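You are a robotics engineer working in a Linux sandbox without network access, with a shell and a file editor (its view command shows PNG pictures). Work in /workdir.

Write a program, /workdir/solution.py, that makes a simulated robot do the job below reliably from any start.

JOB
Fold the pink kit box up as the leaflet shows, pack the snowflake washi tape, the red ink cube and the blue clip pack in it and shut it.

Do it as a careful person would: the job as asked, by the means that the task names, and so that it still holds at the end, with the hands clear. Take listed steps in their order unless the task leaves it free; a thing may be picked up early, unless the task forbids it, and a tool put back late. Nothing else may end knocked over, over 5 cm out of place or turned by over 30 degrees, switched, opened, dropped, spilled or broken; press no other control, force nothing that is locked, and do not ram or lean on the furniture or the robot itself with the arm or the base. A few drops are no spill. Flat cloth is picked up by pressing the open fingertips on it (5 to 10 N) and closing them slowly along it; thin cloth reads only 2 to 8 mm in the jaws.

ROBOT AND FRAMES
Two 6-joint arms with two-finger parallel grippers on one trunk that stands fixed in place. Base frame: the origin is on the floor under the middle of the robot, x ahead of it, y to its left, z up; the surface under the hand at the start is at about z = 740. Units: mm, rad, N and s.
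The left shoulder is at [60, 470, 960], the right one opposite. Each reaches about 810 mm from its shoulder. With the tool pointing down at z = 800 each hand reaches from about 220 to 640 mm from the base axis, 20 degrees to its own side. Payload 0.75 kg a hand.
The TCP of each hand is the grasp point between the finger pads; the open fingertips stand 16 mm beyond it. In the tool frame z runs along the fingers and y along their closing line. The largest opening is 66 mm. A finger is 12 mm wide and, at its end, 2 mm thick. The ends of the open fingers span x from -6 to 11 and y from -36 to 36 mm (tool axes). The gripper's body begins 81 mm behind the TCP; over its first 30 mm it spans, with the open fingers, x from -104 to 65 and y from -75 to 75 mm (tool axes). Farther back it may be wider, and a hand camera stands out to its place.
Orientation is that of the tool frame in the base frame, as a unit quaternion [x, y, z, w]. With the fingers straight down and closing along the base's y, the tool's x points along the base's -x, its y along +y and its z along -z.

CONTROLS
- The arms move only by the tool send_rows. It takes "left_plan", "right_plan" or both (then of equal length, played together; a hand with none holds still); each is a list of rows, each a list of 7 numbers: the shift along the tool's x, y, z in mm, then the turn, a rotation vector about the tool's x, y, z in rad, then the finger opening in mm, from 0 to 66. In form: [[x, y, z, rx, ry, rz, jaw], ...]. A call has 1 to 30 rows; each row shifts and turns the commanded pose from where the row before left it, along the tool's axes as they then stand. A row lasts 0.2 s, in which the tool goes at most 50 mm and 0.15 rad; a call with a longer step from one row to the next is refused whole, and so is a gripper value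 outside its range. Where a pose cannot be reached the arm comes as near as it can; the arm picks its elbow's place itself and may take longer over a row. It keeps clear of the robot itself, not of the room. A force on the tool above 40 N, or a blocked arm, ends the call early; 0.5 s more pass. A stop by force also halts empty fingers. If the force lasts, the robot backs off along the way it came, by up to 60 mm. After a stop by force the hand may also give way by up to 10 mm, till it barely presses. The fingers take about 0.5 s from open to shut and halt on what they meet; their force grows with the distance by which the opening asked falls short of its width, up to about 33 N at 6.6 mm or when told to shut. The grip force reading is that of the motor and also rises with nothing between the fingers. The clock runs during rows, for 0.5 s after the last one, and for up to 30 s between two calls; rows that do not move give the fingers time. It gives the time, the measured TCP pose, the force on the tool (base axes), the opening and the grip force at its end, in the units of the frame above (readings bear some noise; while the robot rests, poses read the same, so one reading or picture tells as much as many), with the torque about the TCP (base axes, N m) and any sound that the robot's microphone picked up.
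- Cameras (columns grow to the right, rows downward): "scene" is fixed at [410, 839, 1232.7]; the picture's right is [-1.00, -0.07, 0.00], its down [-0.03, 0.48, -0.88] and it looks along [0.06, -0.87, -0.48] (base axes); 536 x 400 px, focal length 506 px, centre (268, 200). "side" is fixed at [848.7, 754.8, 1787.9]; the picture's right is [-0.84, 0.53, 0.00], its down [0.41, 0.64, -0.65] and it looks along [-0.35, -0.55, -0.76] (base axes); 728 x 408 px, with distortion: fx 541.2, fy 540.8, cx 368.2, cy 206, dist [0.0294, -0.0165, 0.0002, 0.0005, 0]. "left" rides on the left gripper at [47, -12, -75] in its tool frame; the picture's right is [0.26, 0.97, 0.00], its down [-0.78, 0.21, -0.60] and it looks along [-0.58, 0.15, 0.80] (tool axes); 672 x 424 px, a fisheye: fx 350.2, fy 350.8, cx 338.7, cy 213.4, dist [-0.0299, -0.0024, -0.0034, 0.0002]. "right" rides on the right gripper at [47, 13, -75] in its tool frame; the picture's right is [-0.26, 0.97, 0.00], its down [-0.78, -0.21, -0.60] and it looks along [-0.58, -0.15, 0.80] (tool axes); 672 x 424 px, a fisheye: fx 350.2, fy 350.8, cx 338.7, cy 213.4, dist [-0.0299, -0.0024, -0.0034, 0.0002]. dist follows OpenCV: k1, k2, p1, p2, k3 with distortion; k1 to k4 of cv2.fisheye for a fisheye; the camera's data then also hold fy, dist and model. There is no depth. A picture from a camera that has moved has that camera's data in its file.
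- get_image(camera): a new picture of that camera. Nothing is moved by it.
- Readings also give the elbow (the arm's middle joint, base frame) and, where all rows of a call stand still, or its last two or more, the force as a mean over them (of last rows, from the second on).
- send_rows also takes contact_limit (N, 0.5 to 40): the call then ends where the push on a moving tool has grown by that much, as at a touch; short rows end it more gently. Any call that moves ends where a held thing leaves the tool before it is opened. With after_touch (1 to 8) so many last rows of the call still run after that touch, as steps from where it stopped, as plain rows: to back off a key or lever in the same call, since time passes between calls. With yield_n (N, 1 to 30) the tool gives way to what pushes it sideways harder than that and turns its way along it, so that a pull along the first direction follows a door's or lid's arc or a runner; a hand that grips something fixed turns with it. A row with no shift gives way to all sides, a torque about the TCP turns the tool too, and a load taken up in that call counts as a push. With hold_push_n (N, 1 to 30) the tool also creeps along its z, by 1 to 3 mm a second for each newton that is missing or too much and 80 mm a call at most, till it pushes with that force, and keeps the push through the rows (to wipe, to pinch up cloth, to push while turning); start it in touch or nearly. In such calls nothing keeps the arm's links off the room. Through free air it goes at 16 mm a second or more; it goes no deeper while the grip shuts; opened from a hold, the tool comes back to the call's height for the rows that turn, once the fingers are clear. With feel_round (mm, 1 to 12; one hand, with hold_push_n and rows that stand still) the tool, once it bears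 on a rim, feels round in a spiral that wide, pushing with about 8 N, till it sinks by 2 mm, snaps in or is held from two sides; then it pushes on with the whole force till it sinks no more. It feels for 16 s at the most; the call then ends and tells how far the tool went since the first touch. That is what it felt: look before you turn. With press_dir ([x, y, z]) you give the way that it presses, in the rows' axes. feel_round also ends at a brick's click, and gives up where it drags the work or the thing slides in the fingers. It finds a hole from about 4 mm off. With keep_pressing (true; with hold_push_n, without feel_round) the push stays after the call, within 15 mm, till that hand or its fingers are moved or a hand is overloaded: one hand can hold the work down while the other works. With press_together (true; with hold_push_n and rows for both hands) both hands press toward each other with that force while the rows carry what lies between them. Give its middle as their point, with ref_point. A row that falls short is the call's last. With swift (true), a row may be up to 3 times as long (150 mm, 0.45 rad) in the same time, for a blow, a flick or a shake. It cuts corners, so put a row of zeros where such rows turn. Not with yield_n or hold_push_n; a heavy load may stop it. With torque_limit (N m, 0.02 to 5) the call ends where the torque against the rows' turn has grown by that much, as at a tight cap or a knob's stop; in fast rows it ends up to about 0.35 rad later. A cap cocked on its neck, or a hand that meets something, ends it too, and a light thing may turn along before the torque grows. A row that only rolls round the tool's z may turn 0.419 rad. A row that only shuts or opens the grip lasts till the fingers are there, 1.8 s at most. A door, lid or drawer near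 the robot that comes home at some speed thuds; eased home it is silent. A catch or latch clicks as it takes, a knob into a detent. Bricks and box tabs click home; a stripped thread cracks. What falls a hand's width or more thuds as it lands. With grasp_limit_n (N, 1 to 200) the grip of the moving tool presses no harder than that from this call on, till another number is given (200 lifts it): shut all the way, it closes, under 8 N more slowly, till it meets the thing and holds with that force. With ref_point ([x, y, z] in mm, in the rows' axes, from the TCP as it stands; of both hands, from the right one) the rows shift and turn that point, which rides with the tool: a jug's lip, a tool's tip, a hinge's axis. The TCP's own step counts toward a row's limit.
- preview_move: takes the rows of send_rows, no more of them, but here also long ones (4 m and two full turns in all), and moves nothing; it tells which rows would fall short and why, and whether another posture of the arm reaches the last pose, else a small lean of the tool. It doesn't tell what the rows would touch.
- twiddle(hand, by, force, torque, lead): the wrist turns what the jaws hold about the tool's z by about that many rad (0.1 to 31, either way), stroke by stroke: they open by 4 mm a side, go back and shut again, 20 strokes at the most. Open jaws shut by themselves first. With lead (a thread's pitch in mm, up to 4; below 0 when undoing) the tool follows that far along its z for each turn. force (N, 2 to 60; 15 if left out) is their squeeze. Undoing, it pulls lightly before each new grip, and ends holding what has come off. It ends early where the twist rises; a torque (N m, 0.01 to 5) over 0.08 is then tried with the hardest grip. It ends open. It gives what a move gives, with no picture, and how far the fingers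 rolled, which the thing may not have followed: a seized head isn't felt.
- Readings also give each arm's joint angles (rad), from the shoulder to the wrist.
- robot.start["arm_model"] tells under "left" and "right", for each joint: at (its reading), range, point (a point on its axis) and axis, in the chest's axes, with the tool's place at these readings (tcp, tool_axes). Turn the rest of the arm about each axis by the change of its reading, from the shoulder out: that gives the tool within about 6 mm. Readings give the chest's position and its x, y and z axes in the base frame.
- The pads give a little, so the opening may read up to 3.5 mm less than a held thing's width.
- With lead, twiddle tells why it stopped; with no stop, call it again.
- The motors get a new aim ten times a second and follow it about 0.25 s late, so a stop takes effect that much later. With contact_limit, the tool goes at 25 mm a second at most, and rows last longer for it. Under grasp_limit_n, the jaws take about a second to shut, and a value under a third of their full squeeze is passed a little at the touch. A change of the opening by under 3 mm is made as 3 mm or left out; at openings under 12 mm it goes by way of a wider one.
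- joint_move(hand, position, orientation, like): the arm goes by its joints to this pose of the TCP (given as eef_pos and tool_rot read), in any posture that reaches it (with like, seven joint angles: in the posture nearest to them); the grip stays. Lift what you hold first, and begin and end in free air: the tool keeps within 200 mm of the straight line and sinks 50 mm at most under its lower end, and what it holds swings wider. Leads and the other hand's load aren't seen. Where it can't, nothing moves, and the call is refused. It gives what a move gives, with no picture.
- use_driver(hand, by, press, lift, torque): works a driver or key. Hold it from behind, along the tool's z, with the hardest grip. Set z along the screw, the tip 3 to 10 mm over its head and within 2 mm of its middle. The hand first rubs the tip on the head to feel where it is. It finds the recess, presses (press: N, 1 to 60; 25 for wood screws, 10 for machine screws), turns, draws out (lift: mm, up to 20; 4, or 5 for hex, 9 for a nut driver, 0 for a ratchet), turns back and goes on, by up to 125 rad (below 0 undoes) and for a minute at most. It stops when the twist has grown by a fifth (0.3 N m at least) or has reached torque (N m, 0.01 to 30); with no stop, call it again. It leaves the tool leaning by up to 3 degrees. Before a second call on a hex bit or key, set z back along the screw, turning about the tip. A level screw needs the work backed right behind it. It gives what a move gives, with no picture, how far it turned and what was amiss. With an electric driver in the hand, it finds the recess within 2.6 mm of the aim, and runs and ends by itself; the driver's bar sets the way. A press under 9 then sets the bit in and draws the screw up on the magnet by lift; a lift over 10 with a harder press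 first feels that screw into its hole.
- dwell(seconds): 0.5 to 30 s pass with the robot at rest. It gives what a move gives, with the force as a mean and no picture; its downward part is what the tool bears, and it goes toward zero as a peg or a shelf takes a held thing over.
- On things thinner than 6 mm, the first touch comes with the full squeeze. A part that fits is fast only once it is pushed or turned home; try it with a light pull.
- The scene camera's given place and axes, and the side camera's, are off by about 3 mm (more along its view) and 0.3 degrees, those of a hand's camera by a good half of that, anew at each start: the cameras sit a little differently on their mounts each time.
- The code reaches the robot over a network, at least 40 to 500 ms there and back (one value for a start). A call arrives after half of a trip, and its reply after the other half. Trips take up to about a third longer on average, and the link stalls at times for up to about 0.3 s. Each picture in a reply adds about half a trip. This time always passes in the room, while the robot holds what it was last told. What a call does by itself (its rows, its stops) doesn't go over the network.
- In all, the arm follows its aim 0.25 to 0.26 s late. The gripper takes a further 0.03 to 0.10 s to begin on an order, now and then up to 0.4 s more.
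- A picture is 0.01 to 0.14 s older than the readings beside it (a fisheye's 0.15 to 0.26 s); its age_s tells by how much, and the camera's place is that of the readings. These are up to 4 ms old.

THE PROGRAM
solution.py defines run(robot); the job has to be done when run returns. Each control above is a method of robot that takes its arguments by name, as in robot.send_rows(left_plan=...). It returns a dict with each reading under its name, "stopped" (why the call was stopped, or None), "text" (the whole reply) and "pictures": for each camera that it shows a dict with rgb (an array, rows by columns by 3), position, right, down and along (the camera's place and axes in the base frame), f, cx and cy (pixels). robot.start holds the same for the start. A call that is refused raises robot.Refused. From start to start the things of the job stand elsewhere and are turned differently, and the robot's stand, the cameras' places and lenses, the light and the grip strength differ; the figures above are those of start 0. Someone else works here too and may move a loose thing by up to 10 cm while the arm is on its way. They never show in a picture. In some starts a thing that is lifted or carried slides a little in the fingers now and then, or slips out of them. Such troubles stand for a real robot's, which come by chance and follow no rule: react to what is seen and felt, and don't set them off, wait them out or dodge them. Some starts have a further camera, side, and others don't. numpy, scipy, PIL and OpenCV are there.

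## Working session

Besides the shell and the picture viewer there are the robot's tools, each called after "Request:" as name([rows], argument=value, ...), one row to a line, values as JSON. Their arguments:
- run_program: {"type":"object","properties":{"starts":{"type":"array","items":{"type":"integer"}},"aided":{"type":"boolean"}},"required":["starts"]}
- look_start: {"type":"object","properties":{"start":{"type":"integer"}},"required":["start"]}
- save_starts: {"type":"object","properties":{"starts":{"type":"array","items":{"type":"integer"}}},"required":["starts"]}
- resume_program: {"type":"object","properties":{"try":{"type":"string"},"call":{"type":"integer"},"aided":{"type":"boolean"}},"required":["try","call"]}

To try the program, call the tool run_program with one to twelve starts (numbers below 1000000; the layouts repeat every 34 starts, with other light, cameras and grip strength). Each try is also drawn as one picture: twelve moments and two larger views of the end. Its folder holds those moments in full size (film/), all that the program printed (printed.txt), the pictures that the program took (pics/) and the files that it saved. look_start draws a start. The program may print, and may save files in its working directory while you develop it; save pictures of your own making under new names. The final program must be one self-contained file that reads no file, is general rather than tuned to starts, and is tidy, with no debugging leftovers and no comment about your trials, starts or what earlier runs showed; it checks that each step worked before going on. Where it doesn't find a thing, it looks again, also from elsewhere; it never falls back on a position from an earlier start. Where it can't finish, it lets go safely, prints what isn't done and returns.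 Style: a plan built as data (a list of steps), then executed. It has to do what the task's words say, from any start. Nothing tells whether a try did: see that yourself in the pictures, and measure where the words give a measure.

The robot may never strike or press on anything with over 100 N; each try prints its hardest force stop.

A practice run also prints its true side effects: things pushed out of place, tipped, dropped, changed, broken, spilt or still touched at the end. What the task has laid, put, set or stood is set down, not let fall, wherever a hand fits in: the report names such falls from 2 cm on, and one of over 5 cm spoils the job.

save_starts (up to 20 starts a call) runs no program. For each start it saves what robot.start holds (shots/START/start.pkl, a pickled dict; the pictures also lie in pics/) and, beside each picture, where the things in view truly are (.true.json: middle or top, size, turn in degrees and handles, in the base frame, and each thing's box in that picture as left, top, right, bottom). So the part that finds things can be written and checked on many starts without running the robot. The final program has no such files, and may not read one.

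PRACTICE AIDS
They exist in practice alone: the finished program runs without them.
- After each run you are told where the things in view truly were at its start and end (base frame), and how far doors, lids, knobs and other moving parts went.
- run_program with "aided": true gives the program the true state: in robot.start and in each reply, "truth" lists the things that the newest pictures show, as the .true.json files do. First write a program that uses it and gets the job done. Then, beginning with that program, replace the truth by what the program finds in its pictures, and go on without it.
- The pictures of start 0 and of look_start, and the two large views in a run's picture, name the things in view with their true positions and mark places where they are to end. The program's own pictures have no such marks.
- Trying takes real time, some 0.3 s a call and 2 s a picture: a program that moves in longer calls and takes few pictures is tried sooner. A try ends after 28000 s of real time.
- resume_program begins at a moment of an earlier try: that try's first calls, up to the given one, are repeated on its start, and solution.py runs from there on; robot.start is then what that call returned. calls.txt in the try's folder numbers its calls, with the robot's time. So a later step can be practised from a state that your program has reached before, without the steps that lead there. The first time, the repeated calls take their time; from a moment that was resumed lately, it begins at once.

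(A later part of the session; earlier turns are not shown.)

```bash
cd /workdir && sed -n 1,400p src/f_*.py
```

```text
# ---------------------------------------------------------------- Ways about a crease

@dataclass
class Crease:
    """Places and hand poses about a crease. Angles count from the flat panel, as the fold's do; with back, the
    panel stays put and the rest of the box turns about it."""
    name: str
    back: bool = False
    flip: int = 1
    pitch: float = 76.0
    gap: float = 40.0
    tilt: float = 0.0

    def placed(self, frames):
        parent, hinge, outward, _ = PANELS[self.name]
        R, t = frames[parent]
        self.out, self.up = R @ [*outward, 0] * (-1 if self.back else 1), R[:, 2]
        self.origin, axis = t + R @ [*hinge, 0], np.cross(self.out, self.up)
        self.axis = axis if axis[2] > 0 else -axis
        return self

    def ray(self, angle):
        return self.out * cos(angle) + self.up * sin(angle)

    def point(self, radius, angle, outside=CARD / 2):
        return self.origin + radius * self.ray(angle) + outside * self.ray(angle - 90)

    def finger(self, point, push=np.zeros(3), pitch=None, gap=None):
        """The open hand astride the crease, with its outer fingertip at a point and its fingers at a pitch."""
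        pitch, gap = self.pitch if pitch is None else pitch, self.gap if gap is None else gap
        lever = gap / 2 * self.ray(pitch - 90)
        R = tool_axes(-self.ray(pitch), self.flip * self.ray(pitch - 90)) @ ry(np.radians(self.tilt))
        return Way(point - lever + 5 * abs(sin(self.tilt)) * self.ray(pitch), R, gap, push, lever)

    def beside(self, length):
        return self.finger(self.point(length + 8, 0), -2 * UP)

    def against(self, length, force):
        return [self.finger(self.point(length, 0), -2 * UP - share * force * self.out) for share in (0.2, 1)]

    def lifting(self, length, force, last):
        """The fingertip pushes on the edge of a flat panel and takes it up by friction."""
        arcs = np.cumsum(np.minimum(np.arange(1, 99), 5.0))
        angles = np.degrees(arcs / length)
        return [self.finger(self.point(length, a), 120 / length * self.ray(a + 90) - force * self.ray(a))
                for a in angles[angles < last]]

    def sweeping(self, length, force, first, last):
        """The finger carries the edge of a raised panel up on its pad, then pushes the panel over with its tip."""
        ways, start = [], min(13.0, length * sin(first))
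        low, high = np.degrees(np.arcsin(np.array([start, 33]) / length))
        angles = np.r_[np.arange(low, high, np.degrees(1.8 / length)), np.arange(high, last - 1, np.degrees(3.5 / length + 0.03)), last]
        for a in angles[angles > first - 2]:
            point = self.point(length, a) - np.interp(a, (25, 55), (start, 13)) * self.ray(max(a, self.pitch))
            push = np.interp(a, (0, 90), (50, 150)) / length * self.ray(a + 90) - np.interp(a, (35, 60), (force, 0)) * self.ray(a)
            ways.append(self.finger(point, push))
        return ways

    def pinching(self, radius, angle, height, jaw=0.0):
        """The fingers come down along a rising crease and hold its panel by the faces."""
        R = tool_axes(-self.axis * cos(self.tilt) - self.ray(angle) * sin(self.tilt), self.flip * self.ray(angle + 90))
        return Way(self.point(radius, angle, 0) + height * self.axis, R, jaw)

    def tipping(self, along, angle, jaw=0.0):
        """The fingers hold an ear that stands by the crease, with the tray tipped over the crease by an angle."""
        point = self.point(2.0, angle, -19) + along * np.cross(self.out, self.up)
        R = tool_axes(-self.ray(angle + 90), self.flip * self.ray(angle)) @ ry(np.radians(self.tilt))
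        return Way(point, R, jaw, -min(7.0, angle / 3) * UP)

    def inner_wall(self, wall, top, over, radius, outside=0.0):
        """A point of the inner wall, for folds of the front wall, of its top, and of top and inner wall together."""
        return (self.point(47.1, wall, 0) + 6.7 * self.ray(wall + top) + radius * self.ray(wall + over)
                + outside * self.ray(wall + over - 90))

    def creasing(self, wall, over, jaw=0.0):
        """The fingers hold the inner wall and the wall top by their faces."""
        return replace(self.finger(self.inner_wall(wall, over, over, -4.7), pitch=wall + over, gap=0), jaw=jaw)

    def rolling(self, wall, over):
        """The inner fingertip takes the inner wall up and over the front wall, which the outer fingertip backs."""
        folds = [*np.linspace((wall - 8, over - 8), (90, 90), 18), *np.linspace((90, 93), (90, 153), 21)]
        ways = []
        for wall, over in folds:
            point = self.inner_wall(wall, min(over, 90), over, np.interp(over, (115, 150), (35, 39)), CARD / 2)
            pitch = np.interp(over, (90, 115, 153), (50, 62, 94))
            gap = 56 if over <= 90 else (CARD / 2 - (point - self.origin) @ self.out) / sin(pitch)
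            push = -np.interp(over, (55, 90, 125, 150), (0, 9, 9, 3)) * self.up
            ways.append(self.finger(point + gap * self.ray(pitch - 90), push, pitch, gap))
        return [replace(way, lever=np.zeros(3)) for way in ways]

    def clicking(self, pitch, jaw=0.0):
        """The fingers squeeze the front wall and the inner wall together low down."""
        return replace(self.finger(self.point(9.5, 90, -3.4), -2 * self.up, pitch, 0), jaw=jaw)

    def on_lid(self, wall, lid, radius, outside=CARD / 2):
        return self.point(46.9, wall, 0) + radius * self.ray(wall + lid) + outside * self.ray(wall + lid - 90)

    def shutting(self, wall, lid, radius=48.0, pitch=48.0):
        """The upper fingertip pushes the lid over, and the lower one comes to back the wall."""
        point, gap = self.on_lid(wall, lid, radius), 56.0
        pitch = max(pitch, np.degrees(np.arcsin((CARD / 2 - (point - self.origin) @ self.out) / gap)) if lid > 44 else 0)
        way = self.finger(point + gap * self.ray(pitch - 90), 110 / radius * self.ray(wall + lid + 90), pitch, gap)
        return replace(way, lever=-way.lever)

    def swinging(self, wall, lid, last):
        """From behind the leaning lid till the back wall stands and the lid is folded to an angle."""
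        first = [np.interp(wall + lid, (52, 75), values) for values in ((118, 42), (12, 30))]
        keys = np.array([(wall - 9, lid, *first), (80, max(lid, 10) + 6, 42, 33), (91, 44, 42, 36), (91, last, 48, 48)])
        return [self.shutting(*key) for a, b in zip(keys, keys[1:]) for key in np.linspace(a, b, 7)[:-1]] + [self.shutting(*keys[-1])]

    def from_front(self, point, push=np.zeros(3), pitch=22.0):
        """Shut fingers that reach in from the box's front, with their lower edges level."""
        R = tool_axes(self.ray(-pitch), np.cross(self.up, self.out))
        return Way(point, R, 0.0, push)

    def on_flap(self, lid, flap, radius):
        over = 90 + lid + flap
        return self.from_front(self.on_lid(90, lid, 122.8, 0) + radius * self.ray(over) + 3 * self.ray(over - 90), 3 * self.ray(over + 90))


LOCKED = {"front wall": 89.5, "wall top": 89, "inner wall": 90.5, "left side": 89, "right side": 89,
          "left front ear": 90, "right front ear": 90}
UNROLLED = [{"front wall": 47, "wall top": 50, "inner wall": inner} for inner in (5, 30, 58)]
SHUT = {"back wall": 88, "lid": 92, "lid flap": 86}
SPRUNG = [{"back wall": 50, "lid": lid, "lid flap": 52} for lid in (32, 50)] + [{"back wall": 86, "lid": 72, "lid flap": 60}]
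WINGS = ("left lid wing", "right lid wing")

# Where to press on a flat panel to tow the blank, and how little the blank then swings round (a radius of gyration).
TOW_SPOTS = {"base": (0, 0, 600), "inner wall": (0, -142, 280), "lid": (0, 175, 400),
             "left front ear": (-100, -90, 135), "right front ear": (100, -90, 135),
             "left lid wing": (-92, 188, 150), "right lid wing": (92, 188, 150)}


def resting(folded):
    """The angle to which a crease springs back from a fold."""
    return 0.68 * (folded - 21)


def towed(place, spot, shifts):
    """The blank's places along the way when it is towed at a spot by each of some shifts."""
    point, arm = complex(*spot[:2]), complex(spot[0], spot[1] - 40)
    start, yaw = complex(*place[:2]) + point * np.exp(1j * place[2]), np.full(len(shifts), place[2])
    places = []
    for share in np.linspace(0.1, 1, 10):
        yaw = yaw + (np.conj(arm * np.exp(1j * yaw)) * shifts / 10).imag / (abs(arm) ** 2 + spot[2] ** 2)
        centre = start + share * shifts - point * np.exp(1j * yaw)
        places.append(np.c_[centre.real, centre.imag, yaw])
    return np.array(places)


# ---------------------------------------------------------------- Skills

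class Folder(Body):
    """What the hands can do with the box."""

    def __init__(self, robot):
        super().__init__(robot)
        self.farthest, self.wing_folds, self.things, self.packed = None, {}, {}, []
        self.folding = False

    def at(self, x, y, z):
        return np.array([*self.belief.place[:2], TABLE]) + self.along(x, y, z)

    def along(self, x, y, z):
        return rz(self.belief.place[2]) @ [x, y, z]

    def card(self, but=()):
        """Points of all that stands up from the table, leaving out some panels or goods."""
        places = {**self.things, **{name: self.slot(name) for name in self.packed}}
        goods = [np.linspace(top, np.roll(top, 1, 0), 3, endpoint=False).reshape(-1, 3)
                 for name, place in places.items() if name in GOODS and name not in but
                 for top in [THINGS[name].outline(place, self.floor_under(place) + THINGS[name].size[2])]]
        return np.concatenate([raised_card(self.belief.frames(), but)] + goods)

    def slot(self, name):
        x, y, angle = SLOTS[name]
        return np.array([*self.at(x, y, 0)[:2], self.belief.place[2] + np.radians(angle)])

    def in_box_frame(self, points):
        return (np.asarray(points)[..., :2] - self.belief.place[:2]) @ rz(self.belief.place[2])[:2, :2]

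    def floor_under(self, place):
        if (abs(self.in_box_frame(place)) < PANELS["base"][3][1]).all():
            return TABLE + CARD
        return TABLE + THINGS[BOARD].size[2] * (BOARD in self.things and THINGS[BOARD].margin(self.things[BOARD], place) > 0)

    def swept(self, *folds):
        """Points of raised card in each of some states of folding."""
        return np.concatenate([raised_card(panel_frames(self.belief.place, {**self.belief.angles, **fold})) for fold in folds])

    def go(self, hand, way):
        """Takes a hand through free air, by a detour if the straight way has no room."""
        arm, card, others = self.arms[hand], self.card(), [self.arms[OTHER[hand]].aim]
        start, parked = arm.aim, replace(PARKED[hand], jaw=way.jaw)
        if start is way:
            return
        routes = [[way]] + [climb(hand, start, z) + by + climb(hand, way, z)[::-1] + [way]
                            for by in ([], [parked]) for z in (90, 150, 230, 290)]
        best = (-np.inf, [])
        for route in routes:
            steps = [step for a, b in zip([start] + route, route) for step in swing(hand, a, b, b is way)]
            low = min(step.p[2] for step in steps) - min(start.p[2], way.p[2], TABLE + 45) + 5
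            best = max(best, (min(passage(hand, [start] + steps, card, others), low, 3), steps), key=lambda pair: pair[0])
            if best[0] >= 3:
                break
        if best[0] < 0: print('   go: tight', best[0])
        self.play({hand: best[1]}, free=True)

    def touch_down(self, hand, way):
        steps = self.arms[hand].landing(way)
        self.go(hand, steps[0].moved(25 * UP))
        self.move(hand, steps[0], speed=60, free=True)
        self.move(hand, *steps[1:], speed=20)

    def press_down(self, hand, way):
        """Sets the fingertips on a surface, follows it if it lies higher or lower than was thought, and tells by how much."""
        arm = self.arms[hand]
        self.touch_down(hand, way)
        for _ in range(3):
            miss = (arm.pose[0] - arm.aim.p)[2]
            if abs(miss) > 2.5:
                self.move(hand, replace(arm.aim, p=arm.aim.p + miss * UP), speed=30)
        if abs(arm.aim.p[2] - way.p[2]) > 16:
            raise Trouble("the fingertips did not land where they should")
        return arm.aim.p[2] - way.p[2]

    def park(self):
        for hand in sorted(HANDS, key=lambda hand: -self.arms[hand].aim.p[2]):
            self.go(hand, PARKED[hand])

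    def rise(self, hand, height=60):
        way = self.arms[hand].aim
        self.move(hand, way.moved(0), way.moved(8 * UP), way.moved(height * UP - 3 * UP), way.moved(height * UP), free=True)

    def together(self, hand, *ways, speed=120, **options):
        """Moves a hand while the other, which holds the card down, bears against most of its push."""
        steps, hold = self.arms[hand].line(ways, speed), self.arms[OTHER[hand]].aim
        bearing = [replace(hold, push=hold.push * UP - 0.65 * step.push * [1, 1, 0]) for step in steps]
        self.play({hand: steps, OTHER[hand]: bearing}, **options)

    def best_hold(self, hand, spots, force, card, others):
        """The place and attitude in which a hand can hold the card down with most room, and that room."""
        ways = [(touching(spot, R, -force * UP), lean) for spot in spots for lean, R in attitudes((0, 15, 30, 42))]
        return max(((room(hand, [way], card, others) - lean / 20, way) for way, lean in ways), key=lambda pair: pair[0])

    def tray_hold(self, reach=-47.0, force=14.0):
        """The right hand's fingers lie on top of the front wall, which leaves the lid all its room."""
        way = Crease("back wall").placed(self.belief.frames()).from_front(self.at(0, -59, 50.5), -force * UP)
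        depth = reach + 59
        lever = way.R @ [5 + 0.37 * depth, 0, -depth]
        return replace(way, p=way.p - lever, lever=lever, jaw=20)

    def view_from(self, target, attitude, distance=140.0):
        return Way(target + attitude @ [35 + distance / 4, 0, -distance], attitude)

    def near_part(self, hand):
        """A point of the box that a hand can well look at."""
        points = card_points(self.belief.frames())
        nearest = points[np.linalg.norm(points - SHOULDER[hand] - [400, 0, 0], axis=1).argmin()]
        return nearest + 60 * unit(self.at(0, 30, 0) - nearest)

    def views_round(self, hand, target, distance=140.0):
        """Pictures of a place in three attitudes that differ."""
        self.go(OTHER[hand], PARKED[OTHER[hand]])
        toward = np.degrees(np.arctan2(*(SHOULDER[hand] - target)[1::-1]))
        for side, lean, roll in ((0, 10, 0), (70, 25, 70), (-70, 25, -70)):
            ways = [self.view_from(target, leaning(toward + side * k, lean + more, toward + 180 + roll * j), distance)
                    .moved(back * np.array([cos(toward), sin(toward), 0.3]))
                    for back in (0, 70, 140, 210) for more in (0, 15) for k in (1, 0.5) for j in (1, 0.5)]
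            way = next((way for way in ways if room(hand, [way], self.card(), [self.arms[OTHER[hand]].aim]) > 3), None)
            if way:
                self.go(hand, way)
                yield self.picture(hand)

    def calibrate(self, hand):
        """Looks at the box from several sides, which shows the offsets of the arm's joints."""
        if sum(map(self.belief.update, self.views_round(hand, self.near_part(hand)))) < 2:
            raise Trouble(f"the {hand} hand's camera does not show the box")

    def tell_folds(self, hand, guesses):
        """Looks from several sides which of some states of folding the box is in."""
        views = list(self.views_round(hand, self.at(0, 0, 30), 180))
        score = lambda guess: sum(self.belief.try_guess(view, guess)[0] for view in views)
        self.belief.expect_folds(max(guesses, key=score), 12)
        for view in views:
            self.belief.update(view)

    def plan_drag(self, hand, start, end, force, riding=()):
        """The room that a hand has to slide something, with the goods that ride on it, and its poses on the way."""
        card, fixed = self.card(), self.card(riding if riding else HINGES)
        paths = [(lean, [touching(p, R, -force * UP) for p in np.linspace(start, end, 4)])
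                 for lean, R in attitudes((0, 15, 30, 42))]
        return max(((min(room(hand, path[:1], card), room(hand, path, fixed)) - lean / 4, path) for lean, path in paths),
                   key=lambda pair: pair[0])

    def drag(self, hand, path):
        """Presses shut fingertips on something flat and slides it along the table."""
        arm, way = self.arms[hand], unit(path[-1].p - path[0].p)
        height, pull = self.press_down(hand, path[0]), path[0].push + 0.5 * np.linalg.norm(path[0].push) * way
        self.move(hand, replace(arm.aim, push=pull), speed=60)
        for share in np.linspace(0, 1, 2 + int(np.linalg.norm(path[-1].p - path[0].p) / 70))[1:]:
            self.move(hand, path[0].toward(path[-1], share).moved(6 * way + height * UP, push=pull), speed=60)
            height += np.clip((arm.pose[0] - arm.aim.p)[2], -3, 3)
        self.move(hand, replace(arm.aim, push=path[0].push), speed=60)
        self.rise(hand)

    def take_view(self, hand, target, distance=140.0, leans=(0, 20, 40)):
        """A picture of a place by a hand's camera, from the roomiest side; none if no side has room."""
        card, others, now = self.card(), [self.arms[OTHER[hand]].aim], self.arms[hand].aim
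        ways = [(self.view_from(target, R, distance), lean) for lean, R in attitudes(leans, 45)]
        score = lambda way, lean: min(room(hand, [way], card, others), 12) - lean / 10 - np.linalg.norm(rotvec(now.R.T @ way.R))
        way, lean = max(ways, key=lambda pair: score(*pair))
        if score(way, lean) < -20:
            return None
        self.go(hand, way)
        return self.picture(hand)

    def survey(self, hand, target, guesses=({},)):
        """Looks at a part of the box with a hand's camera, and tells whether it was seen."""
        view = self.take_view(hand, target)
        return view is not None and self.belief.update(view, guesses)

    def plan_tow(self, goal):
        """The hand and the path that bring the box nearest to a goal, and where it will then be."""
        place, frames, plans = self.belief.place, self.belief.frames(), []
        points = cv2.convexHull(card_points(frames)[:, :2].astype(np.float32))[:, 0]
        outline = (points[:, 0] + 1j * points[:, 1] - complex(*place[:2])) * np.exp(-1j * place[2])
        far = lambda y: np.maximum(FAR_EDGE, self.farthest[0] + 8 - 0.15 * abs(y - self.farthest[1]))
        near = np.clip(self.farthest[0] - 490, 130, STAND_EDGE)
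        trespass = lambda p: np.max([p.real - far(p.imag), near - p.real, BOARD_LINE + 8 - p.imag], 0)
        allowed = max(0, trespass(points[:, 0] + 1j * points[:, 1]).max())
        grid = np.linspace(-1, 1, 41) * abs(np.linspace(-1, 1, 41)) * 260
        shifts = (grid[:, None] + 1j * grid).ravel()
        for name, spot in TOW_SPOTS.items():
            start = frames[name][0] @ [*spot[:2], CARD / 2] + frames[name][1]
            if frames[name][0][2, 2] < cos(6) or start[2] > TABLE + 9 or start[0] < TABLE_EDGE:
                continue
            places = towed(place, spot, shifts)
            swept = (places[..., 0] + 1j * places[..., 1])[1::4, :, None] + np.exp(1j * places[1::4, :, 2:]) * outline
            miss = np.hypot(np.linalg.norm(places[-1, :, :2] - goal[:2], axis=1), 500 * wrap(places[-1, :, 2] - goal[2]))
            beyond = np.maximum(trespass(swept) - allowed, 0).max((0, 2))
            ends = start + np.c_[shifts.real, shifts.imag, 0 * miss]
            for hand in HANDS:
                reach = np.maximum(*(np.linalg.norm((p - SHOULDER[hand])[..., :2], axis=-1) for p in (start, ends)))
                cost = miss + 20 * beyond + 20 * np.maximum(reach - 660, 0) + reach / 50
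                cost += 20 * np.maximum(TABLE_EDGE + 10 - ends[:, 0], 0)
                i = cost.argmin()
                plans.append((cost[i], hand, start, ends[i], places[-1, i]))
        for _, hand, start, end, place in sorted(plans, key=lambda plan: plan[0]):
            spare, path = self.plan_drag(hand, start, end, 12)
            if spare > -6:
                return hand, path, place
        raise Trouble("there is no room to slide the box")

    def tow(self, goal):
        hand, path, place = self.plan_tow(goal)
        self.go(OTHER[hand], PARKED[OTHER[hand]])
        self.go(hand, path[0].moved(-110 * path[0].R[:, 2], jaw=WIDE))
        self.confirm_box(hand)
        self.drag(hand, path)
        self.belief.expect_place(place, 8 + np.linalg.norm(path[-1].p - path[0].p) / 10)
        self.look(self.fixed_cameras[0])
        return hand, 0.5 * path[-1].p + 0.5 * self.at(0, 0, 0)

    def carry_tray(self, goal):
        """Takes the locked tray by its front wall and slides it toward a place."""
        def path(flip, tilt, pitch, goal):
            creases = [Crease("front wall", flip=flip, tilt=tilt).placed(panel_frames(place, self.belief.angles))
                       for place in np.linspace(self.belief.place, goal, 4)]
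            return [replace(c.clicking(pitch), p=c.point(30, 90, -3.4), push=np.zeros(3)) for c in creases]
        goal = self.belief.place + (goal - self.belief.place - [0, 0, 2 * np.pi * np.round((goal - self.belief.place)[2] / 2 / np.pi)])
        card, plans = self.card(["front wall", "left side", "right side"]), []
        for share in (1, 0.5):
            end = self.belief.place + share * (goal - self.belief.place)
            paths = [(abs(tilt) / 8 + abs(pitch - 90) / 4, path(flip, tilt, pitch, end))
                     for flip in (1, -1) for tilt in (-30, -15, 0, 15, 30) for pitch in (90, 78)]
            plans += [(min(room(hand, ways[:1], card), room(hand, ways, card[:0])) - cost + 20 * share - 20, hand, ways, end)
                      for hand in HANDS for cost, ways in paths]
        spare, hand, ways, end = max(plans, key=lambda plan: plan[0])
        if spare < -18:
            raise Trouble("there is no room to take the tray")
        self.go(OTHER[hand], PARKED[OTHER[hand]])
        self.go(hand, ways[0].moved(90 * UP, jaw=WIDE))
        shift = self.confirm_box(hand)
        ways = [way.moved(shift) for way in ways]
        self.move(hand, ways[0].moved(45 * UP, jaw=40), ways[0].moved(0, jaw=40), speed=60, free=True)
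        self.move(hand, *ways[:1] * 3)
        self.check_pinch(hand)
        self.move(hand, *[way.moved(3 * UP) for way in ways], ways[-1], speed=60)
        self.move(hand, *[ways[-1].moved(0, jaw=40)] * 2, ways[-1].moved(60 * UP, jaw=40), free=True)
        self.belief.expect_place(end, 10)
        return hand, self.at(0, 0, 30)

    def off_station(self, station):
        """How far the box is from a station, in mm, with its turn counted in."""
        miss = self.belief.place - station
        return max(np.hypot(*miss[:2]), 160 * abs(wrap(miss[2])))

    def bring_box(self, station):
        """Slides the box to a place."""
```

```bash
cd /workdir && sed -n 400,761p src/f_*.py
```

```text
        """Slides the box to a place."""
        for _ in range(14):
            if self.off_station(station) < 13:
                return
            locked = self.belief.angles["inner wall"] > 70
            if not self.survey(*(self.carry_tray if locked else self.tow)(station)):
                self.find_box()
        raise Trouble("the box would not slide to its place")

    def overviews(self):
        """Sets of pictures of the table: by the fixed cameras, then from high above by each hand."""
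        self.park()
        yield [self.picture(camera) for camera in self.fixed_cameras]
        for hand, ys in (("left", (250, 100)), ("right", (-100, 50))):
            views = [self.take_view(hand, np.array([400, y, TABLE]), 300, (0, 15)) for y in ys]
            self.park()
            yield [view for view in views if view]

    def find_box(self, guesses=({},), reach=130):
        """Looks for the box round its last known place, first from afar and then from near by."""
        old, states = self.belief.place, [{**self.belief.angles, **guess} for guess in guesses]
        guesses = [{name: state[name] for name in set().union(*guesses)} for state in states]
        turns = np.arange(-45, 50, 5) if self.belief.angles["left side"] > 20 else np.arange(-180, 180, 5)
        for views in self.overviews():
            place, number = search_box(views, states, old[:2], reach, old[2] + np.radians(turns))
            self.belief.expect_place(place, 12)
            self.belief.expect_folds(guesses[number], 12)
            for view in views:
                if view.camera not in HANDS:
                    self.belief.update(view)
            for hand in sorted(HANDS, key=lambda hand: np.linalg.norm(self.at(0, 0, 0) - SHOULDER[hand])):
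                if any(self.survey(hand, target, guesses) for target in (self.at(0, 0, 20), self.near_part(hand))):
                    if len(guesses) > 1:
                        self.tell_folds(hand, guesses)
                    return
                self.go(hand, PARKED[hand])
        self.belief.expect_place(old, 12)
        self.belief.expect_folds(guesses[0], 12)
        raise Trouble("the box is not to be seen")

    def check_pinch(self, hand):
        if self.arms[hand].opening < 0.9:
            raise Trouble("the fingers do not hold the card")

    def plan_pair(self, crease, ways, spots, card, swept=np.zeros((0, 3)), tilts=(-38, -22, 0, 22, 38)):
        """The room, the hand and its attitude for work at a crease, and how the other hand holds the card down."""
        frames, plans = self.belief.frames(), []
        creases = [replace(crease, flip=flip, tilt=tilt).placed(frames) for flip in (1, -1) for tilt in tilts]
        options = [(room(hand, ways(c), card) - abs(c.tilt) / 8, hand, c) for hand in (HANDS if spots else ["left"]) for c in creases]
        for spare, hand, c in sorted(options, key=lambda option: -option[0])[:4]:
            if not spots:
                plans.append((room(hand, ways(c), card, [self.tray_hold()]) - abs(c.tilt) / 8, hand, c, self.tray_hold()))
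            elif spare > -10:
                rest, hold = self.best_hold(OTHER[hand], [self.at(x, y, CARD) for x, y in spots], 20, np.vstack([card, swept]), ways(c))
                plans.append((min(spare, rest), hand, c, hold))
        spare, hand, crease, hold = max(plans, key=lambda plan: plan[0], default=(-99, None, None, None))
        print('   plan', round(spare), hand, crease and (crease.name, crease.flip, crease.tilt))
        if spare < -8:
            raise Trouble("there is no room for both hands")
        return hand, crease, hold

    def take_up(self, hand, ready, hold):
        """Brings the hands to work: one waits and looks while the other holds the card down."""
        spot = self.in_box_frame(hold.p)
        self.go(OTHER[hand], PARKED[OTHER[hand]])
        self.go(hand, ready)
        self.confirm_box(hand)
        self.press_down(OTHER[hand], replace(hold, p=self.at(*spot, hold.p[2] - TABLE)))
        self.belief.loosen_place(1.5)
        self.look(hand)
        self.folding = True

    def confirm_box(self, hand):
        """Makes sure that the box lies about where it was thought to, looking from elsewhere too if need be,
        and gives the difference."""
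        before, way = self.belief.place, self.arms[hand].aim
        self.belief.loosen_place(3)
        if not self.look(hand):
            seen = self.survey(hand, self.at(0, 0, 20))
            self.go(hand, way)
            if not seen:
                raise Trouble("the box is not where it was")
        if self.off_station(before) > 15:
            raise Trouble("the box has moved")
        return (self.belief.place - before) * [1, 1, 0]

    def let_up(self, hand):
        way = self.arms[hand].aim
        self.move(hand, way.moved(0), way.moved(12 * UP), speed=20)
        self.move(hand, way.moved(-70 * way.R[:, 2]), free=True)

    def find_edge(self, hand, crease, length, reach, force):
        """Sets a fingertip on the table beside a panel and slides it against the edge."""
        arm = self.arms[hand]
        self.touch_down(hand, crease.placed(self.belief.frames()).beside(length))
        crease.origin += UP * np.clip((arm.pose[0] - arm.aim.p)[2], -3, 5)
        self.together(hand, *crease.against(reach, force), speed=20)

    def lift_edge(self, crease, length, force, last, spots):
        """Takes up a flat edge by friction and lays it down again, which starts a fold."""
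        frames = self.belief.frames()
        points = card_points(frames) - crease.placed(frames).origin
        swept = points[points @ crease.out > 20] @ turn(np.cross(crease.out, UP) * np.radians(last)).T + crease.origin
        ways = lambda c: [c.beside(length), c.beside(length).moved(90 * UP)] + c.lifting(length, 0, last)[::-7]
        hand, crease, hold = self.plan_pair(crease, ways, spots, self.card(), swept)
        self.take_up(hand, crease.beside(length).moved(90 * UP), hold)
        arm = self.arms[hand]
        self.find_edge(hand, crease, length, length, force)
        crease.origin += crease.out * np.clip((arm.pose[0] - arm.aim.p) @ crease.out, -6, 6)
        lift = crease.lifting(length, force, last)
        self.together(hand, *lift)
        self.together(hand, *lift[:len(lift) // 3:-2])
        self.together(hand, arm.aim.moved(10 * crease.out), arm.aim.moved(10 * crease.out + 40 * UP))
        self.let_up(OTHER[hand])
        self.go(hand, crease.beside(length).moved(90 * UP))
        self.belief.expect_place(self.belief.place, 4)
        self.belief.expect_fold(crease.name, 15, 10)
        self.look(hand, [{crease.name: a} for a in (3, 20)])

    def start_side(self, side):
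        """Starts a side's fold: it is held flat while the rest of the blank is tilted up by its far edge."""
        opposite = self.belief.angles[f"{OTHER[side]} side"]
        length, force = 153 + (47.3 * cos(min(opposite, 16)) if opposite < 45 else 1), 3.5 if 4 < opposite < 45 else 7
        self.lift_edge(Crease(f"{side} side", back=True), length, force, 40, [(-96.5 * MIRROR[OTHER[side]], 0)])

    def start_front_wall(self):
        """Starts the front wall's fold: the tray is held by an ear and tipped over the wall, which lies on the table."""
        frames, card = self.belief.frames(), self.card(["left side", "right side"])
        ways = lambda c, along: [c.tipping(along, 0, WIDE).moved(100 * UP)] + [c.tipping(along, a) for a in np.linspace(0, 46, 10)]
        options = [(Crease("front wall", True, flip, tilt=tilt).placed(frames), along)
                   for flip in (1, -1) for tilt in (-12, 0, 12) for along in (-45, 45)]
        spare, crease, along = max(((room("right", ways(c, along), card) - abs(c.tilt) / 4, c, along) for c, along in options),
                                   key=lambda plan: plan[0])
        print('   plan', round(spare), crease.flip, crease.tilt, along)
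        self.go("left", PARKED["left"])
        self.go("right", ways(crease, along)[0])
        self.confirm_box("right")
        self.folding = True
        ready, *tips = ways(crease.placed(self.belief.frames()), along)
        self.move("right", tips[0].moved(45 * UP, jaw=34), tips[0].moved(0, jaw=34), speed=60, free=True)
        self.move("right", *tips[:1] * 4)
        self.check_pinch("right")
        self.move("right", *tips, speed=40)
        self.wait(4)
        self.move("right", *tips[::-1], speed=50)
        self.move("right", *[tips[0].moved(0, jaw=26)] * 2, tips[0].moved(45 * UP, jaw=26), ready, free=True)
        self.belief.expect_place(self.belief.place, 6)
        self.belief.expect_fold("front wall", 15, 10)
        self.survey("right", self.at(0, -90, 10), [{"front wall": a} for a in (3, 20)])

    def fold_up(self, name, length, last, spots):
        """Sweeps a panel that stands off the table over to an angle and holds it there till the crease has set."""
        ways = lambda c: [c.beside(length), c.beside(length).moved(90 * UP)] + c.sweeping(length, 0, 40, last)[::-5]
        hand, crease, hold = self.plan_pair(Crease(name), ways, spots, self.card([name]),
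                                            self.swept({name: last}, {name: 0.8 * last}))
        self.take_up(hand, crease.beside(length).moved((length + 43) * UP), hold)
        angle = self.belief.angles[name]
        crease.placed(self.belief.frames())
        if angle < 30:
            self.find_edge(hand, crease, length, length * cos(min(angle, 16)), 7 * 47 / length)
            sweep = crease.sweeping(length, 7 * 47 / length, angle, last)
        else:
            sweep = crease.sweeping(length, 0, angle - 10, last)
            self.move(hand, sweep[0].moved(8 * crease.out + 40 * UP), sweep[0].moved(8 * crease.out))
        self.together(hand, *sweep)
        self.wait(6)
        self.together(hand, *[way.moved(0) for way in crease.sweeping(length, 0, last / 2, last)[::-3]])
        way = self.arms[hand].aim
        self.together(hand, way.moved(8 * crease.out), way.moved(8 * crease.out + 50 * UP),
                      crease.beside(length).moved((length + 43) * UP))
        self.belief.expect_fold(name, 0.6 * last, 15)
        self.look(hand, [{name: a} for a in (5, 25, 50, 80, 105)])
        self.let_up(OTHER[hand])

    def turn_round(self, name, radius, height, last, spots, tilts, upright=None):
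        """Pinches a panel along its crease and turns it, while the other hand holds the box down."""
        first, true = self.belief.angles[name], lambda c: replace(c).placed(self.belief.frames())
        held = lambda c: replace(c).placed(panel_frames(self.belief.place, {**self.belief.angles, **(upright or {})}))
        turning = lambda c, first, last, n: [held(c).pinching(radius, a, height) for a in np.linspace(first, last, n)]
        off = lambda way, distance, jaw: way.moved(-distance * way.R[:, 2], jaw=jaw)
        astride = lambda c: true(c).pinching(radius, first, height, 32)
        ways = lambda c: [off(astride(replace(c, tilt=c.tilt / 2)), 75, WIDE), off(astride(c), 30, 32)] + turning(c, first, last, 7)
        hand, crease, hold = self.plan_pair(Crease(name), ways, spots, self.card([PANELS[name][0]]), self.card(), tilts)
        self.take_up(hand, ways(crease)[0], hold)
        turns = turning(crease, first, last, 20)
        self.move(hand, off(astride(crease), 30, 32), astride(crease), speed=60, free=True)
        self.move(hand, turns[0].moved(0, jaw=12), turns[0], turns[0], turns[0])
        self.check_pinch(hand)
        self.move(hand, *turns)
        self.wait(5)
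        self.check_pinch(hand)
        self.move(hand, *turning(crease, last, 0.6 * last, 9))
        way = self.arms[hand].aim
        self.move(hand, off(way, 0, 26), off(way, 0, 26), off(way, 40, 26), off(way, 75, WIDE), free=True)
        self.let_up(OTHER[hand])
        self.belief.expect_fold(name, resting(last), 3)
        return hand

    def fold_ear(self, name):
        side, end = PANELS[name][0], np.sign(PANELS[name][1][1])
        self.turn_round(name, 42, 2, 146, [(0, -end * y) for y in (45, 90, 135)], (-12, 0, 12), {side: 90})
        self.belief.expect_fold(side, self.belief.angles[side], 3)

    def fold_wing(self, name):
        """Folds a wing so far that it springs back to square, and farther each time that it has not. The hand
        bends the flap straight meanwhile."""
        last = self.wing_folds.get(name)
        last = min(170, last + (91 - self.belief.angles[name]) / 0.68) if last else 159
        hand = self.turn_round(name, 32, 33, last, (), (30, 36))
        self.wing_folds[name] = last
        self.belief.expect_fold(name, resting(last), 6)
        self.belief.expect_folds({fold: self.belief.angles[fold] for fold in ("back wall", "lid")}, 4)
        self.belief.expect_fold("lid flap", min(self.belief.angles["lid flap"], 8), 5)
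        self.belief.loosen_place(2)
        self.look(hand)
        self.go(hand, PARKED[hand])
        R, t = self.belief.frames()[name]
        self.survey(OTHER[hand], t + R @ [*PANELS[name][1], 0])

    def fold_flap(self, last):
        """Pinches the flap and bends it while the lid is drawn back."""
        def pinch(c, back, fold, jaw=0.0):
            angles = self.belief.angles
            c = replace(c).placed(panel_frames(self.belief.place, {**angles, **{n: angles[n] - back for n in ("back wall", "lid")}}))
            return replace(c.finger(c.point(17, fold, 0), pitch=fold, gap=0), jaw=jaw)
        off = lambda way, jaw: way.moved(-70 * way.R[:, 2], jaw=jaw)
        start = lambda: (0, self.belief.angles["lid flap"])
        back = (self.belief.angles["back wall"] + self.belief.angles["lid"] - 36) / 2
        bending = lambda c: [pinch(c, *folds) for folds in np.linspace(start(), (back, last), 8)]
        ways = lambda c: [off(bending(c)[0], WIDE)] + bending(c)
        hand, crease, hold = self.plan_pair(Crease("lid flap"), ways, (), self.card(["lid flap", "lid"]), self.card())
        self.take_up(hand, ways(crease)[0], hold)
        self.move(hand, pinch(crease, *start(), 36), speed=80, free=True)
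        self.move(hand, *bending(crease)[:1] * 3)
        self.check_pinch(hand)
        self.move(hand, *bending(crease), speed=60)
        self.wait(5)
        eased = pinch(crease, back, 0.56 * last)
        raised = replace(pinch(crease, 2, 0.56 * last, 40), R=eased.R)
        self.move(hand, pinch(crease, back, 0.8 * last), eased, eased.moved(0, jaw=40), eased.moved(0, jaw=40), raised, speed=60)
        self.move(hand, off(raised, WIDE), free=True)
        self.let_up(OTHER[hand])
        for name in ("back wall", "lid"):
            self.belief.expect_fold(name, self.belief.angles[name] - 3, 4)
        self.belief.expect_fold("lid flap", 0.56 * last, 6)
        self.go(hand, PARKED[hand])
        self.survey(OTHER[hand], self.at(0, 80, 90))

    def crease_wall_top(self):
        """Pinches the inner wall and bends it on the front wall, which gives way outward meanwhile."""
        wall = self.belief.angles["front wall"]
        ways = lambda c: [c.creasing(*folds) for folds in np.linspace((wall, 0), (12, 98), 8)]
        near = lambda c: c.creasing(wall, 0, WIDE).moved(80 * c.ray(wall))
        hand, crease, hold = self.plan_pair(Crease("front wall"), lambda c: [near(c)] + ways(c), [(0, 92), (0, 135)], self.card(["front wall"]))
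        self.take_up(hand, near(crease), hold)
        wall = self.belief.angles["front wall"]
        self.move(hand, crease.placed(self.belief.frames()).creasing(wall, 0, 36), speed=80, free=True)
        self.move(hand, *[crease.creasing(wall, 0)] * 3)
        self.check_pinch(hand)
        self.move(hand, *ways(crease), speed=50)
        self.wait(5)
        self.move(hand, crease.creasing(25, 80), crease.creasing(32, 55), speed=50)
        self.move(hand, *[crease.creasing(32, 55, 36)] * 2, crease.creasing(32, 55, WIDE).moved(80 * UP))
        self.belief.expect_folds({"front wall": 35, "wall top": 48, "inner wall": 4}, 8)
        self.let_up(OTHER[hand])
        self.survey(hand, self.at(0, -80, 30))

    def roll_over(self):
        """Rolls the inner wall over the front wall and the ears, and pinches it till its tabs click."""
        angles = self.belief.angles
        ways = lambda c: c.rolling(angles["front wall"], angles["wall top"] + angles["inner wall"])
        hand, crease, hold = self.plan_pair(Crease("front wall"), lambda c: ways(c)[::-4], [(0, 92)],
                                            self.card(["front wall", "left front ear", "right front ear"]))
        self.take_up(hand, ways(crease)[0].moved(20 * crease.out + 40 * UP), hold)
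        roll = ways(crease.placed(self.belief.frames()))
        self.move(hand, roll[0].moved(10 * crease.out), roll[0].moved(0), free=True)
        self.move(hand, *roll[:18])
        for i in range(18, 39, 7):
            self.move(hand, *roll[i:i + 7])
        for _ in range(3):
            self.move(hand, *[crease.clicking(pitch) for pitch in (91, 88, 85, 82, 80)])
            self.move(hand, *[crease.clicking(pitch) for pitch in (84, 88, 92, 94, 90)])
            locked = 6 < self.arms[hand].opening < 11
            if locked:
                break
        self.move(hand, *[crease.clicking(90, 30)] * 2, crease.clicking(90, 30).moved(80 * UP), free=True)
        self.let_up(OTHER[hand])
        if not locked:
            raise Trouble("the inner wall's tabs did not go home")
        self.belief.expect_folds(LOCKED, 0.5)
        self.survey(hand, self.at(0, -40, 30))

    def swing_lid(self, last):
        """Holds the tray, stands the back wall up and pushes the lid over to an angle."""
        ways = lambda c: c.swinging(self.belief.angles["back wall"], self.belief.angles["lid"], last)
        ready = lambda c: ways(c)[0].moved(-50 * ways(c)[0].R[:, 2] + 30 * UP)
        hand, crease, hold = self.plan_pair(Crease("back wall"), lambda c: [ready(c)] + ways(c)[::3] + [c.shutting(91, 88).moved(5 * UP)], (), self.card(["back wall"]), tilts=(0,))
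        self.take_up(hand, ready(crease), hold)
        swing = ways(crease.placed(self.belief.frames()))
        self.move(hand, swing[0].moved(0), free=True)
        for part in (swing[:7], swing[7:13], swing[13:]):
            self.together(hand, *part, speed=60)
        return crease, swing

    def lid_blocked(self):
        arm = self.arms["left"]
        return np.linalg.norm(arm.force) > 10 and (arm.pose[0] - arm.aim.p) @ self.along(0, 1, 1) > 6

    def leave_lid(self, crease, swing):
        """Lets the lid spring back on the left hand's finger, and takes the hand away."""
        self.move("left", *[way.moved(0) for way in swing[:1:-1]], swing[2].moved(50 * crease.out + 30 * UP))

    def stand_back_wall(self):
        """Sets the back wall's crease fully and starts the lid's, so that the lid comes to rest nearly upright."""
        crease, swing = self.swing_lid(58)
        self.wait(6)
        self.leave_lid(crease, swing)
        self.let_up("right")
        self.belief.expect_fold("back wall", 48, 4)
        self.belief.expect_fold("lid", 28, 6)
        self.survey("right", self.at(0, 80, 70))

    def tuck_flap(self, crease, angle):
        """Pushes the flap in to an angle while the lid comes down, and tells whether it has passed the front wall."""
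        backing = lambda lid: replace(crease.shutting(91, lid), push=crease.shutting(91, lid).push - 3 * crease.out)
        self.move("left", crease.shutting(91, 62), speed=30)
        tuck = [crease.on_flap(62, a, 35) for a in np.linspace(40, angle, 18)]
        self.move("right", tuck[0].moved(-25 * crease.out + 10 * UP), tuck[0].moved(0), free=True)
        self.play({"right": tuck, "left": [crease.shutting(91, 62).toward(backing(62), share) for share in np.linspace(0, 1, 18)]})
        for lids in np.arange(63, 78).reshape(3, 5):
            flaps, radii = np.interp(lids, (70, 77), (angle, angle - 10)), np.interp(lids, (68, 77), (35, 19))
            self.play({"left": list(map(backing, lids)), "right": list(map(crease.on_flap, lids, flaps, radii))})
        way = self.arms["right"].aim
        self.play({"left": [crease.shutting(91, 78)], "right": [way.moved(-8 * crease.out + 2 * UP)]})
        self.move("right", way.moved(-30 * crease.out + 5 * UP), way.moved(-30 * crease.out + 40 * UP))
        self.move("left", *[crease.shutting(91, lid) for lid in (80, 84)], speed=30)
        return not self.lid_blocked()

    def shut_lid(self):
        """Swings the lid down, tucks its flap in behind the front wall, presses it home and looks that it stays."""
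        crease, swing = self.swing_lid(56)
        if self.lid_blocked():
            self.leave_lid(crease, swing)
            self.belief.expect_fold(min(WINGS, key=self.belief.angles.get), 82, 0.3)
            raise Trouble("a wing does not go into the box")
        self.let_up("right")
        if not any(self.tuck_flap(crease, angle) for angle in (111, 120)):
            self.leave_lid(crease, swing)
            raise Trouble("the flap does not go into the box")
        self.move("left", crease.shutting(91, 88), speed=30)
        press = self.tray_hold(-35, 0).moved(1.5 * UP)
        self.move("right", press.moved(35 * UP), press.moved(5 * UP))
        self.move("right", press, press, press, speed=20)
        self.let_up("left")
        self.let_up("right")
        self.belief.expect_folds(SHUT, 12)
        self.go("left", PARKED["left"])
        self.wait(5)
        self.belief.expect_folds(SPRUNG[1], 12)
        self.belief.loosen_place(4)
        if not self.survey("right", self.at(0, -20, 50), [SHUT] + SPRUNG):
            self.find_box([SHUT] + SPRUNG)
```

```bash
cd /workdir && cat src/g_*.py
```

```text
# ---------------------------------------------------------------- The goods and their board

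STOWAGE = np.array([(-69, -51), (69, 59)])
GRIP_HEIGHT, CARRY_HEIGHT = 6.0, 70.0


class Worker(Folder):
    """What the hands can do with the goods and their board."""

    def __init__(self, robot):
        super().__init__(robot)
        self.board_home = None

    def get_ready(self):
        """Brings the arms to known poses, finds the box, and learns the arms' offsets by looking at it."""
        for hand in ("right", "left"):
            self.jump(hand, PARKED[hand])
        self.find_box(reach=330)
        self.calibrate_arms()
        self.farthest = max(card_points(self.belief.frames()), key=lambda point: point[0])

    def calibrate_arms(self):
        for hand in HANDS:
            self.calibrate(hand)

    def riding(self):
        """The goods that lie on the board."""
        return [name for name in GOODS if name in self.things and self.floor_under(self.things[name]) > TABLE + CARD]

    def note(self, name, place):
        for good in self.riding() if name == BOARD else ():
            self.things[good] = self.things[good] + (place - self.things[BOARD]) * [1, 1, 0]
        self.things[name] = place

    def spot(self, view, name, span):
        """Looks in a view for a thing round its last known place, and notes where it is if it shows well."""
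        place, size = self.things.get(name, np.array([400.0, -100.0, 0.0])), 2 if name == BOARD else 1
        for span, step in ((span if name in self.things else 400, 4 * size), (24 * size, size)):
            floor = TABLE if name == BOARD else self.floor_under(place)
            place, score = match_thing(view, THINGS[name], floor, place, span, step)
        seen = score > (0.33 if view.camera in HANDS else 0.2)
        self.quality = score
        if seen:
            self.note(name, place)
        return seen

    def look_over(self, name, target, distance, lean):
        """Looks for a thing from above a point with the right hand's camera."""
        self.go("left", PARKED["left"])
        view = self.take_view("right", np.array([*target[:2], TABLE]), distance, (lean, lean + 18))
        seen = view is not None and self.spot(view, name, 160)
        for other in GOODS if seen and name == BOARD else ():
            if other not in self.packed:
                self.spot(view, other, 80)
        return seen

    def locate(self, name):
        """Finds a thing: near its last known place, else where the fixed cameras show it, else all over the table."""
        distance = 260 if name == BOARD else 150
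        near_by = lambda: any(self.look_over(name, self.things[name], distance, lean) for lean in (0, 25))
        if name in self.things and near_by():
            return
        self.park()
        if any(self.spot(self.picture(camera), name, 400) and near_by() for camera in self.fixed_cameras):
            return
        last = self.things.pop(name, None)
        for target in [self.at(0, 0, 0), (400, -100), (400, -320), (300, -200), (500, -200), (400, 80)]:
            if self.look_over(name, target, 260, 10) and near_by():
                return
        if last is not None:
            self.things[name] = last
        raise Trouble(f"the {name} is not to be seen")

    def locate_all(self):
        """Finds the board and the goods that are still to be packed."""
        self.locate(BOARD)
        for name in GOODS:
            if name not in self.things and name not in self.packed:
                self.locate(name)

    def board_outline(self, place):
        return THINGS[BOARD].outline(place, TABLE)

    def bare_board_under(self, way):
        """Looks from just above a pose whether the fingertips would land on bare board."""
        self.go("left", PARKED["left"])
        self.go("right", way.moved(-80 * way.R[:, 2], jaw=WIDE))
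        view = self.picture("right")
        pixels = view.project(way.p + np.mgrid[-9:10:3, -9:10:3, :1].T[0])
        return view.sample(THINGS[BOARD].tint(*view.ratios).astype(np.float32), pixels).mean() > 0.7

    def slide_board(self, shift):
        """Presses on a free part of the board near its middle and slides it with all that lies on it."""
        place, riding = self.things[BOARD], self.riding()
        spots = np.array([(x, y, 0) for x in np.linspace(-42, 42, 7) for y in np.linspace(-60, 60, 9)]) @ rz(place[2]).T
        spots += [*place[:2], TABLE + THINGS[BOARD].size[2]]
        free = np.min([-THINGS[name].margin(self.things[name], spots) for name in riding] + [np.full(len(spots), 28)], 0)
        start = spots[(free - np.linalg.norm(spots[:, :2] - place[:2], axis=1) / 8).argmax()]
        spare, path = self.plan_drag("right", start, start + [*shift, 0], 19, riding)
        if spare < -12:
            raise Trouble("there is no room to slide the board")
        if self.bare_board_under(path[0]):
            self.drag("right", path)
            self.note(BOARD, place + [*shift, 0])
        self.locate(BOARD)

    def clear_board(self):
        """Slides the board out of the room that folding takes."""
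        self.locate_all()
        if self.board_home is None:
            self.board_home = self.things[BOARD].copy()
        for _ in range(5):
            beyond = self.board_outline(self.things[BOARD])[:, 1].max() - BOARD_LINE
            if beyond < -4:
                return
            self.slide_board([0, -beyond - 18])
        raise Trouble("the board would not slide aside")

    def push_box_clear(self):
        """Pushes the shut box by its front wall till it is out of the board's way."""
        for _ in range(4):
            short = self.board_outline(self.board_home)[:, 1].max() + 10 - card_points(self.belief.frames())[:, 1].min()
            if short < 0:
                return
            crease, shift = Crease("back wall").placed(self.belief.frames()), (short + 12) * np.array([0.0, 1.0, 0.0])
            ways = [replace(crease.from_front(self.at(0, -72, 24), pitch=pitch), jaw=WIDE) for pitch in (34, 42, 52, 62)]
            paths = [[way.moved(share * shift) for share in np.linspace(0, 1, 4)] for way in ways]
            path = max(paths, key=lambda path: room("right", path, np.zeros((0, 3))))
            self.go("right", path[0].moved(-25 * crease.out + 50 * UP))
            self.move("right", path[0].moved(-25 * crease.out), free=True)
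            self.move("right", *path, speed=50)
            self.move("right", path[-1].moved(-25 * crease.out), path[-1].moved(-25 * crease.out + 60 * UP), free=True)
            self.belief.expect_place(self.belief.place + shift, 10)
            if not self.survey("right", self.at(0, -30, 40)):
                self.find_box()
        raise Trouble("the box would not slide out of the board's way")

    def return_board(self):
        self.locate(BOARD)
        for _ in range(5):
            shift = (self.board_home - self.things[BOARD])[:2]
            if np.linalg.norm(shift) < 20:
                return
            self.slide_board(shift)
        raise Trouble("the board would not slide back")

    def stowed(self, name):
        outline = self.in_box_frame(THINGS[name].outline(self.things[name], 0))
        return ((outline > STOWAGE[0]) & (outline < STOWAGE[1])).all()

    def gripping(self, place, floor, tilt, jaw):
        """The fingers astride a good, closing along the first axis of its place."""
        R = tool_axes(-UP, rz(place[2])[:, 0]) @ ry(np.radians(tilt))
        return Way(np.array([*place[:2], floor + GRIP_HEIGHT]) + 4 * R[:, 2] * abs(sin(tilt)), R, jaw)

    def over(self, way):
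        return way.moved((TABLE + CARRY_HEIGHT - way.p[2]) * UP)

    def setting(self, name, flip, tilt, width):
        return self.gripping(self.slot(name) + [0, 0, (flip - 1) * np.pi / 2], TABLE + CARD, tilt, width + 7)

    def plan_packing(self, name):
        """The turn of the hand on a good, its opening, and its flip and tilt in the box, that leave most room."""
        thing, place, card, plans = THINGS[name], self.things[name], self.card([name]), []
        width = thing.size[0]
        for spin in np.radians(np.arange(0, 360, 30 if thing.round else 90 if width == thing.size[1] else 180)):
            for tilt in (0, -14, 14):
                take = self.gripping(place + [0, 0, spin], self.floor_under(place), tilt, width)
                closing = lambda jaw: [replace(take, jaw=part) for part in np.linspace(width, jaw, 5)]
                spare, jaw = max((min(room("right", closing(jaw), card), 8) + (jaw - width) / 8, jaw)
                                 for jaw in (min(WIDE, width + 26), width + 16, width + 9))
                for flip in (1, -1):
                    put = self.setting(name, flip, tilt, width)
                    route = [self.over(take).toward(self.over(put), share) for share in np.linspace(0, 1, 6)]
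                    rest = min(room("right", [put] + route, card), 8)
                    effort = abs(tilt) / 4 + np.linalg.norm(rotvec(take.R.T @ put.R))
                    plans.append((spare + rest - effort, spin, jaw, flip, tilt))
        spare, *plan = max(plans)
        print('   plan', round(spare), np.round(plan, 1))
        if spare < -25:
            raise Trouble(f"the {name} is out of reach")
        return plan

    def look_at_grip(self, name, way):
        """Looks for a good in the attitude of gripping it, from a little aside, where its top does not glare."""
        self.go("right", self.over(way).moved(16 * UP + 25 * way.R[:, 0], jaw=WIDE))
        if not self.spot(self.picture("right"), name, 48):
            self.locate(name)

    def pick(self, name):
        """Takes a good once a look from just above shows it where it was thought to be."""
        for _ in range(4):
            (spin, jaw, flip, tilt), before = self.plan_packing(name), self.things[name]
            take = lambda place: self.gripping(place + [0, 0, spin], self.floor_under(place), tilt, jaw)
            self.look_at_grip(name, take(before))
            place = self.things[name]
            period = np.pi / 2 if THINGS[name].size[0] == THINGS[name].size[1] else np.pi
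            place[2] -= period * np.round((place[2] - before[2]) / period)
            if np.linalg.norm((place - before)[:2]) < 10 and abs(place[2] - before[2]) < 0.25:
                break
        way = take(place)
        self.go("right", self.over(way))
        self.move("right", way.moved(25 * UP), way.moved(4 * UP), way, speed=60, free=True)
        self.taken_from = way
        del self.things[name]
        self.move("right", *[way.moved(0, jaw=0)] * 6, grasp_limit_n=13)
        self.move("right", self.over(way).moved(0, jaw=0), speed=80)
        return flip, tilt

    def check_load(self, name):
        if self.arms["right"].opening < 12:
            self.things[name], self.taken_from = np.array([*self.arms["right"].aim.p[:2], 0.0]), None
            raise Trouble(f"the {name} is not in the fingers")

    def lower(self, way):
        """Lowers what the right hand holds, and tells whether it came all the way down."""
        shut = way.moved(0, jaw=0)
        self.move("right", self.over(shut), shut.moved(15 * UP), speed=70)
        self.move("right", shut, speed=25)
        return self.arms["right"].pose[0][2] < way.p[2] + 10

    def let_go(self, way):
        self.move("right", way, way, way, grasp_limit_n=200)
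        self.taken_from = None
        self.move("right", way.moved(25 * UP), self.over(way), speed=70)

    def box_below(self):
        """Looks past what the right hand holds, from higher up if need be, whether the box is where it was."""
        before, way = self.belief.place, self.arms["right"].aim
        self.belief.loosen_place(3)
        for lift in (0, 35, 70):
            if lift:
                self.move("right", way.moved(lift * unit(UP - [0, 0.5, 0])), speed=80)
            view, (tips, R) = self.picture("right"), self.arms["right"].pose
            view.hide(tips + np.array([(x, y, z) for x in (-32, 32) for y in (-28, 28) for z in (-18, 10)]) @ R.T)
            if self.belief.update(view):
                return self.off_station(before) < 15
        return False

    def pack(self, name):
        """Moves a good to its slot in the box and looks that it lies clear of where the wings and the flap will go."""
        self.locate_all()
        flip, tilt = self.pick(name)
        put = lambda: self.setting(name, flip, tilt, self.arms["right"].opening + 1)
        self.check_load(name)
        self.move("right", self.over(put()).moved(0, jaw=0), speed=110)
        self.check_load(name)
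        if not self.box_below():
            raise Trouble("the box is not where it was")
        self.check_load(name)
        way = put()
        if not self.lower(way):
            raise Trouble(f"the {name} does not come down on the box's floor")
        self.let_go(way)
        self.things[name] = self.slot(name)
        self.look_at_grip(name, way)
        if not self.stowed(name):
            raise Trouble(f"the {name} does not lie in its slot")
        self.packed.append(name)
        del self.things[name]

    def back_off(self):
        """Sets down what is carried, lets go of the card and takes both hands away."""
        if self.taken_from is not None:
            way, back = self.arms["right"].aim, self.taken_from
            self.move("right", way.moved(max(0.0, TABLE + CARRY_HEIGHT - way.p[2]) * UP))
            self.lower(back)
            self.let_go(back)
        for hand in sorted(HANDS, key=lambda hand: -self.arms[hand].aim.push[2]):
            way = self.arms[hand].aim
            if way.p[2] < TABLE + 60 or hand_distance(way, self.card()) < 40:
                way = way.moved(0, jaw=way.jaw if way.push[2] < -5 else max(way.jaw, 26))
                retreat = [way.moved(far * unit(UP * 0.5 - way.R[:, 2])) for far in (20, 45, 70)]
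                self.move(hand, way, way, *[way for way in retreat if strain(hand, [way]) < 0.15], speed=60, free=True)
        self.park()
```

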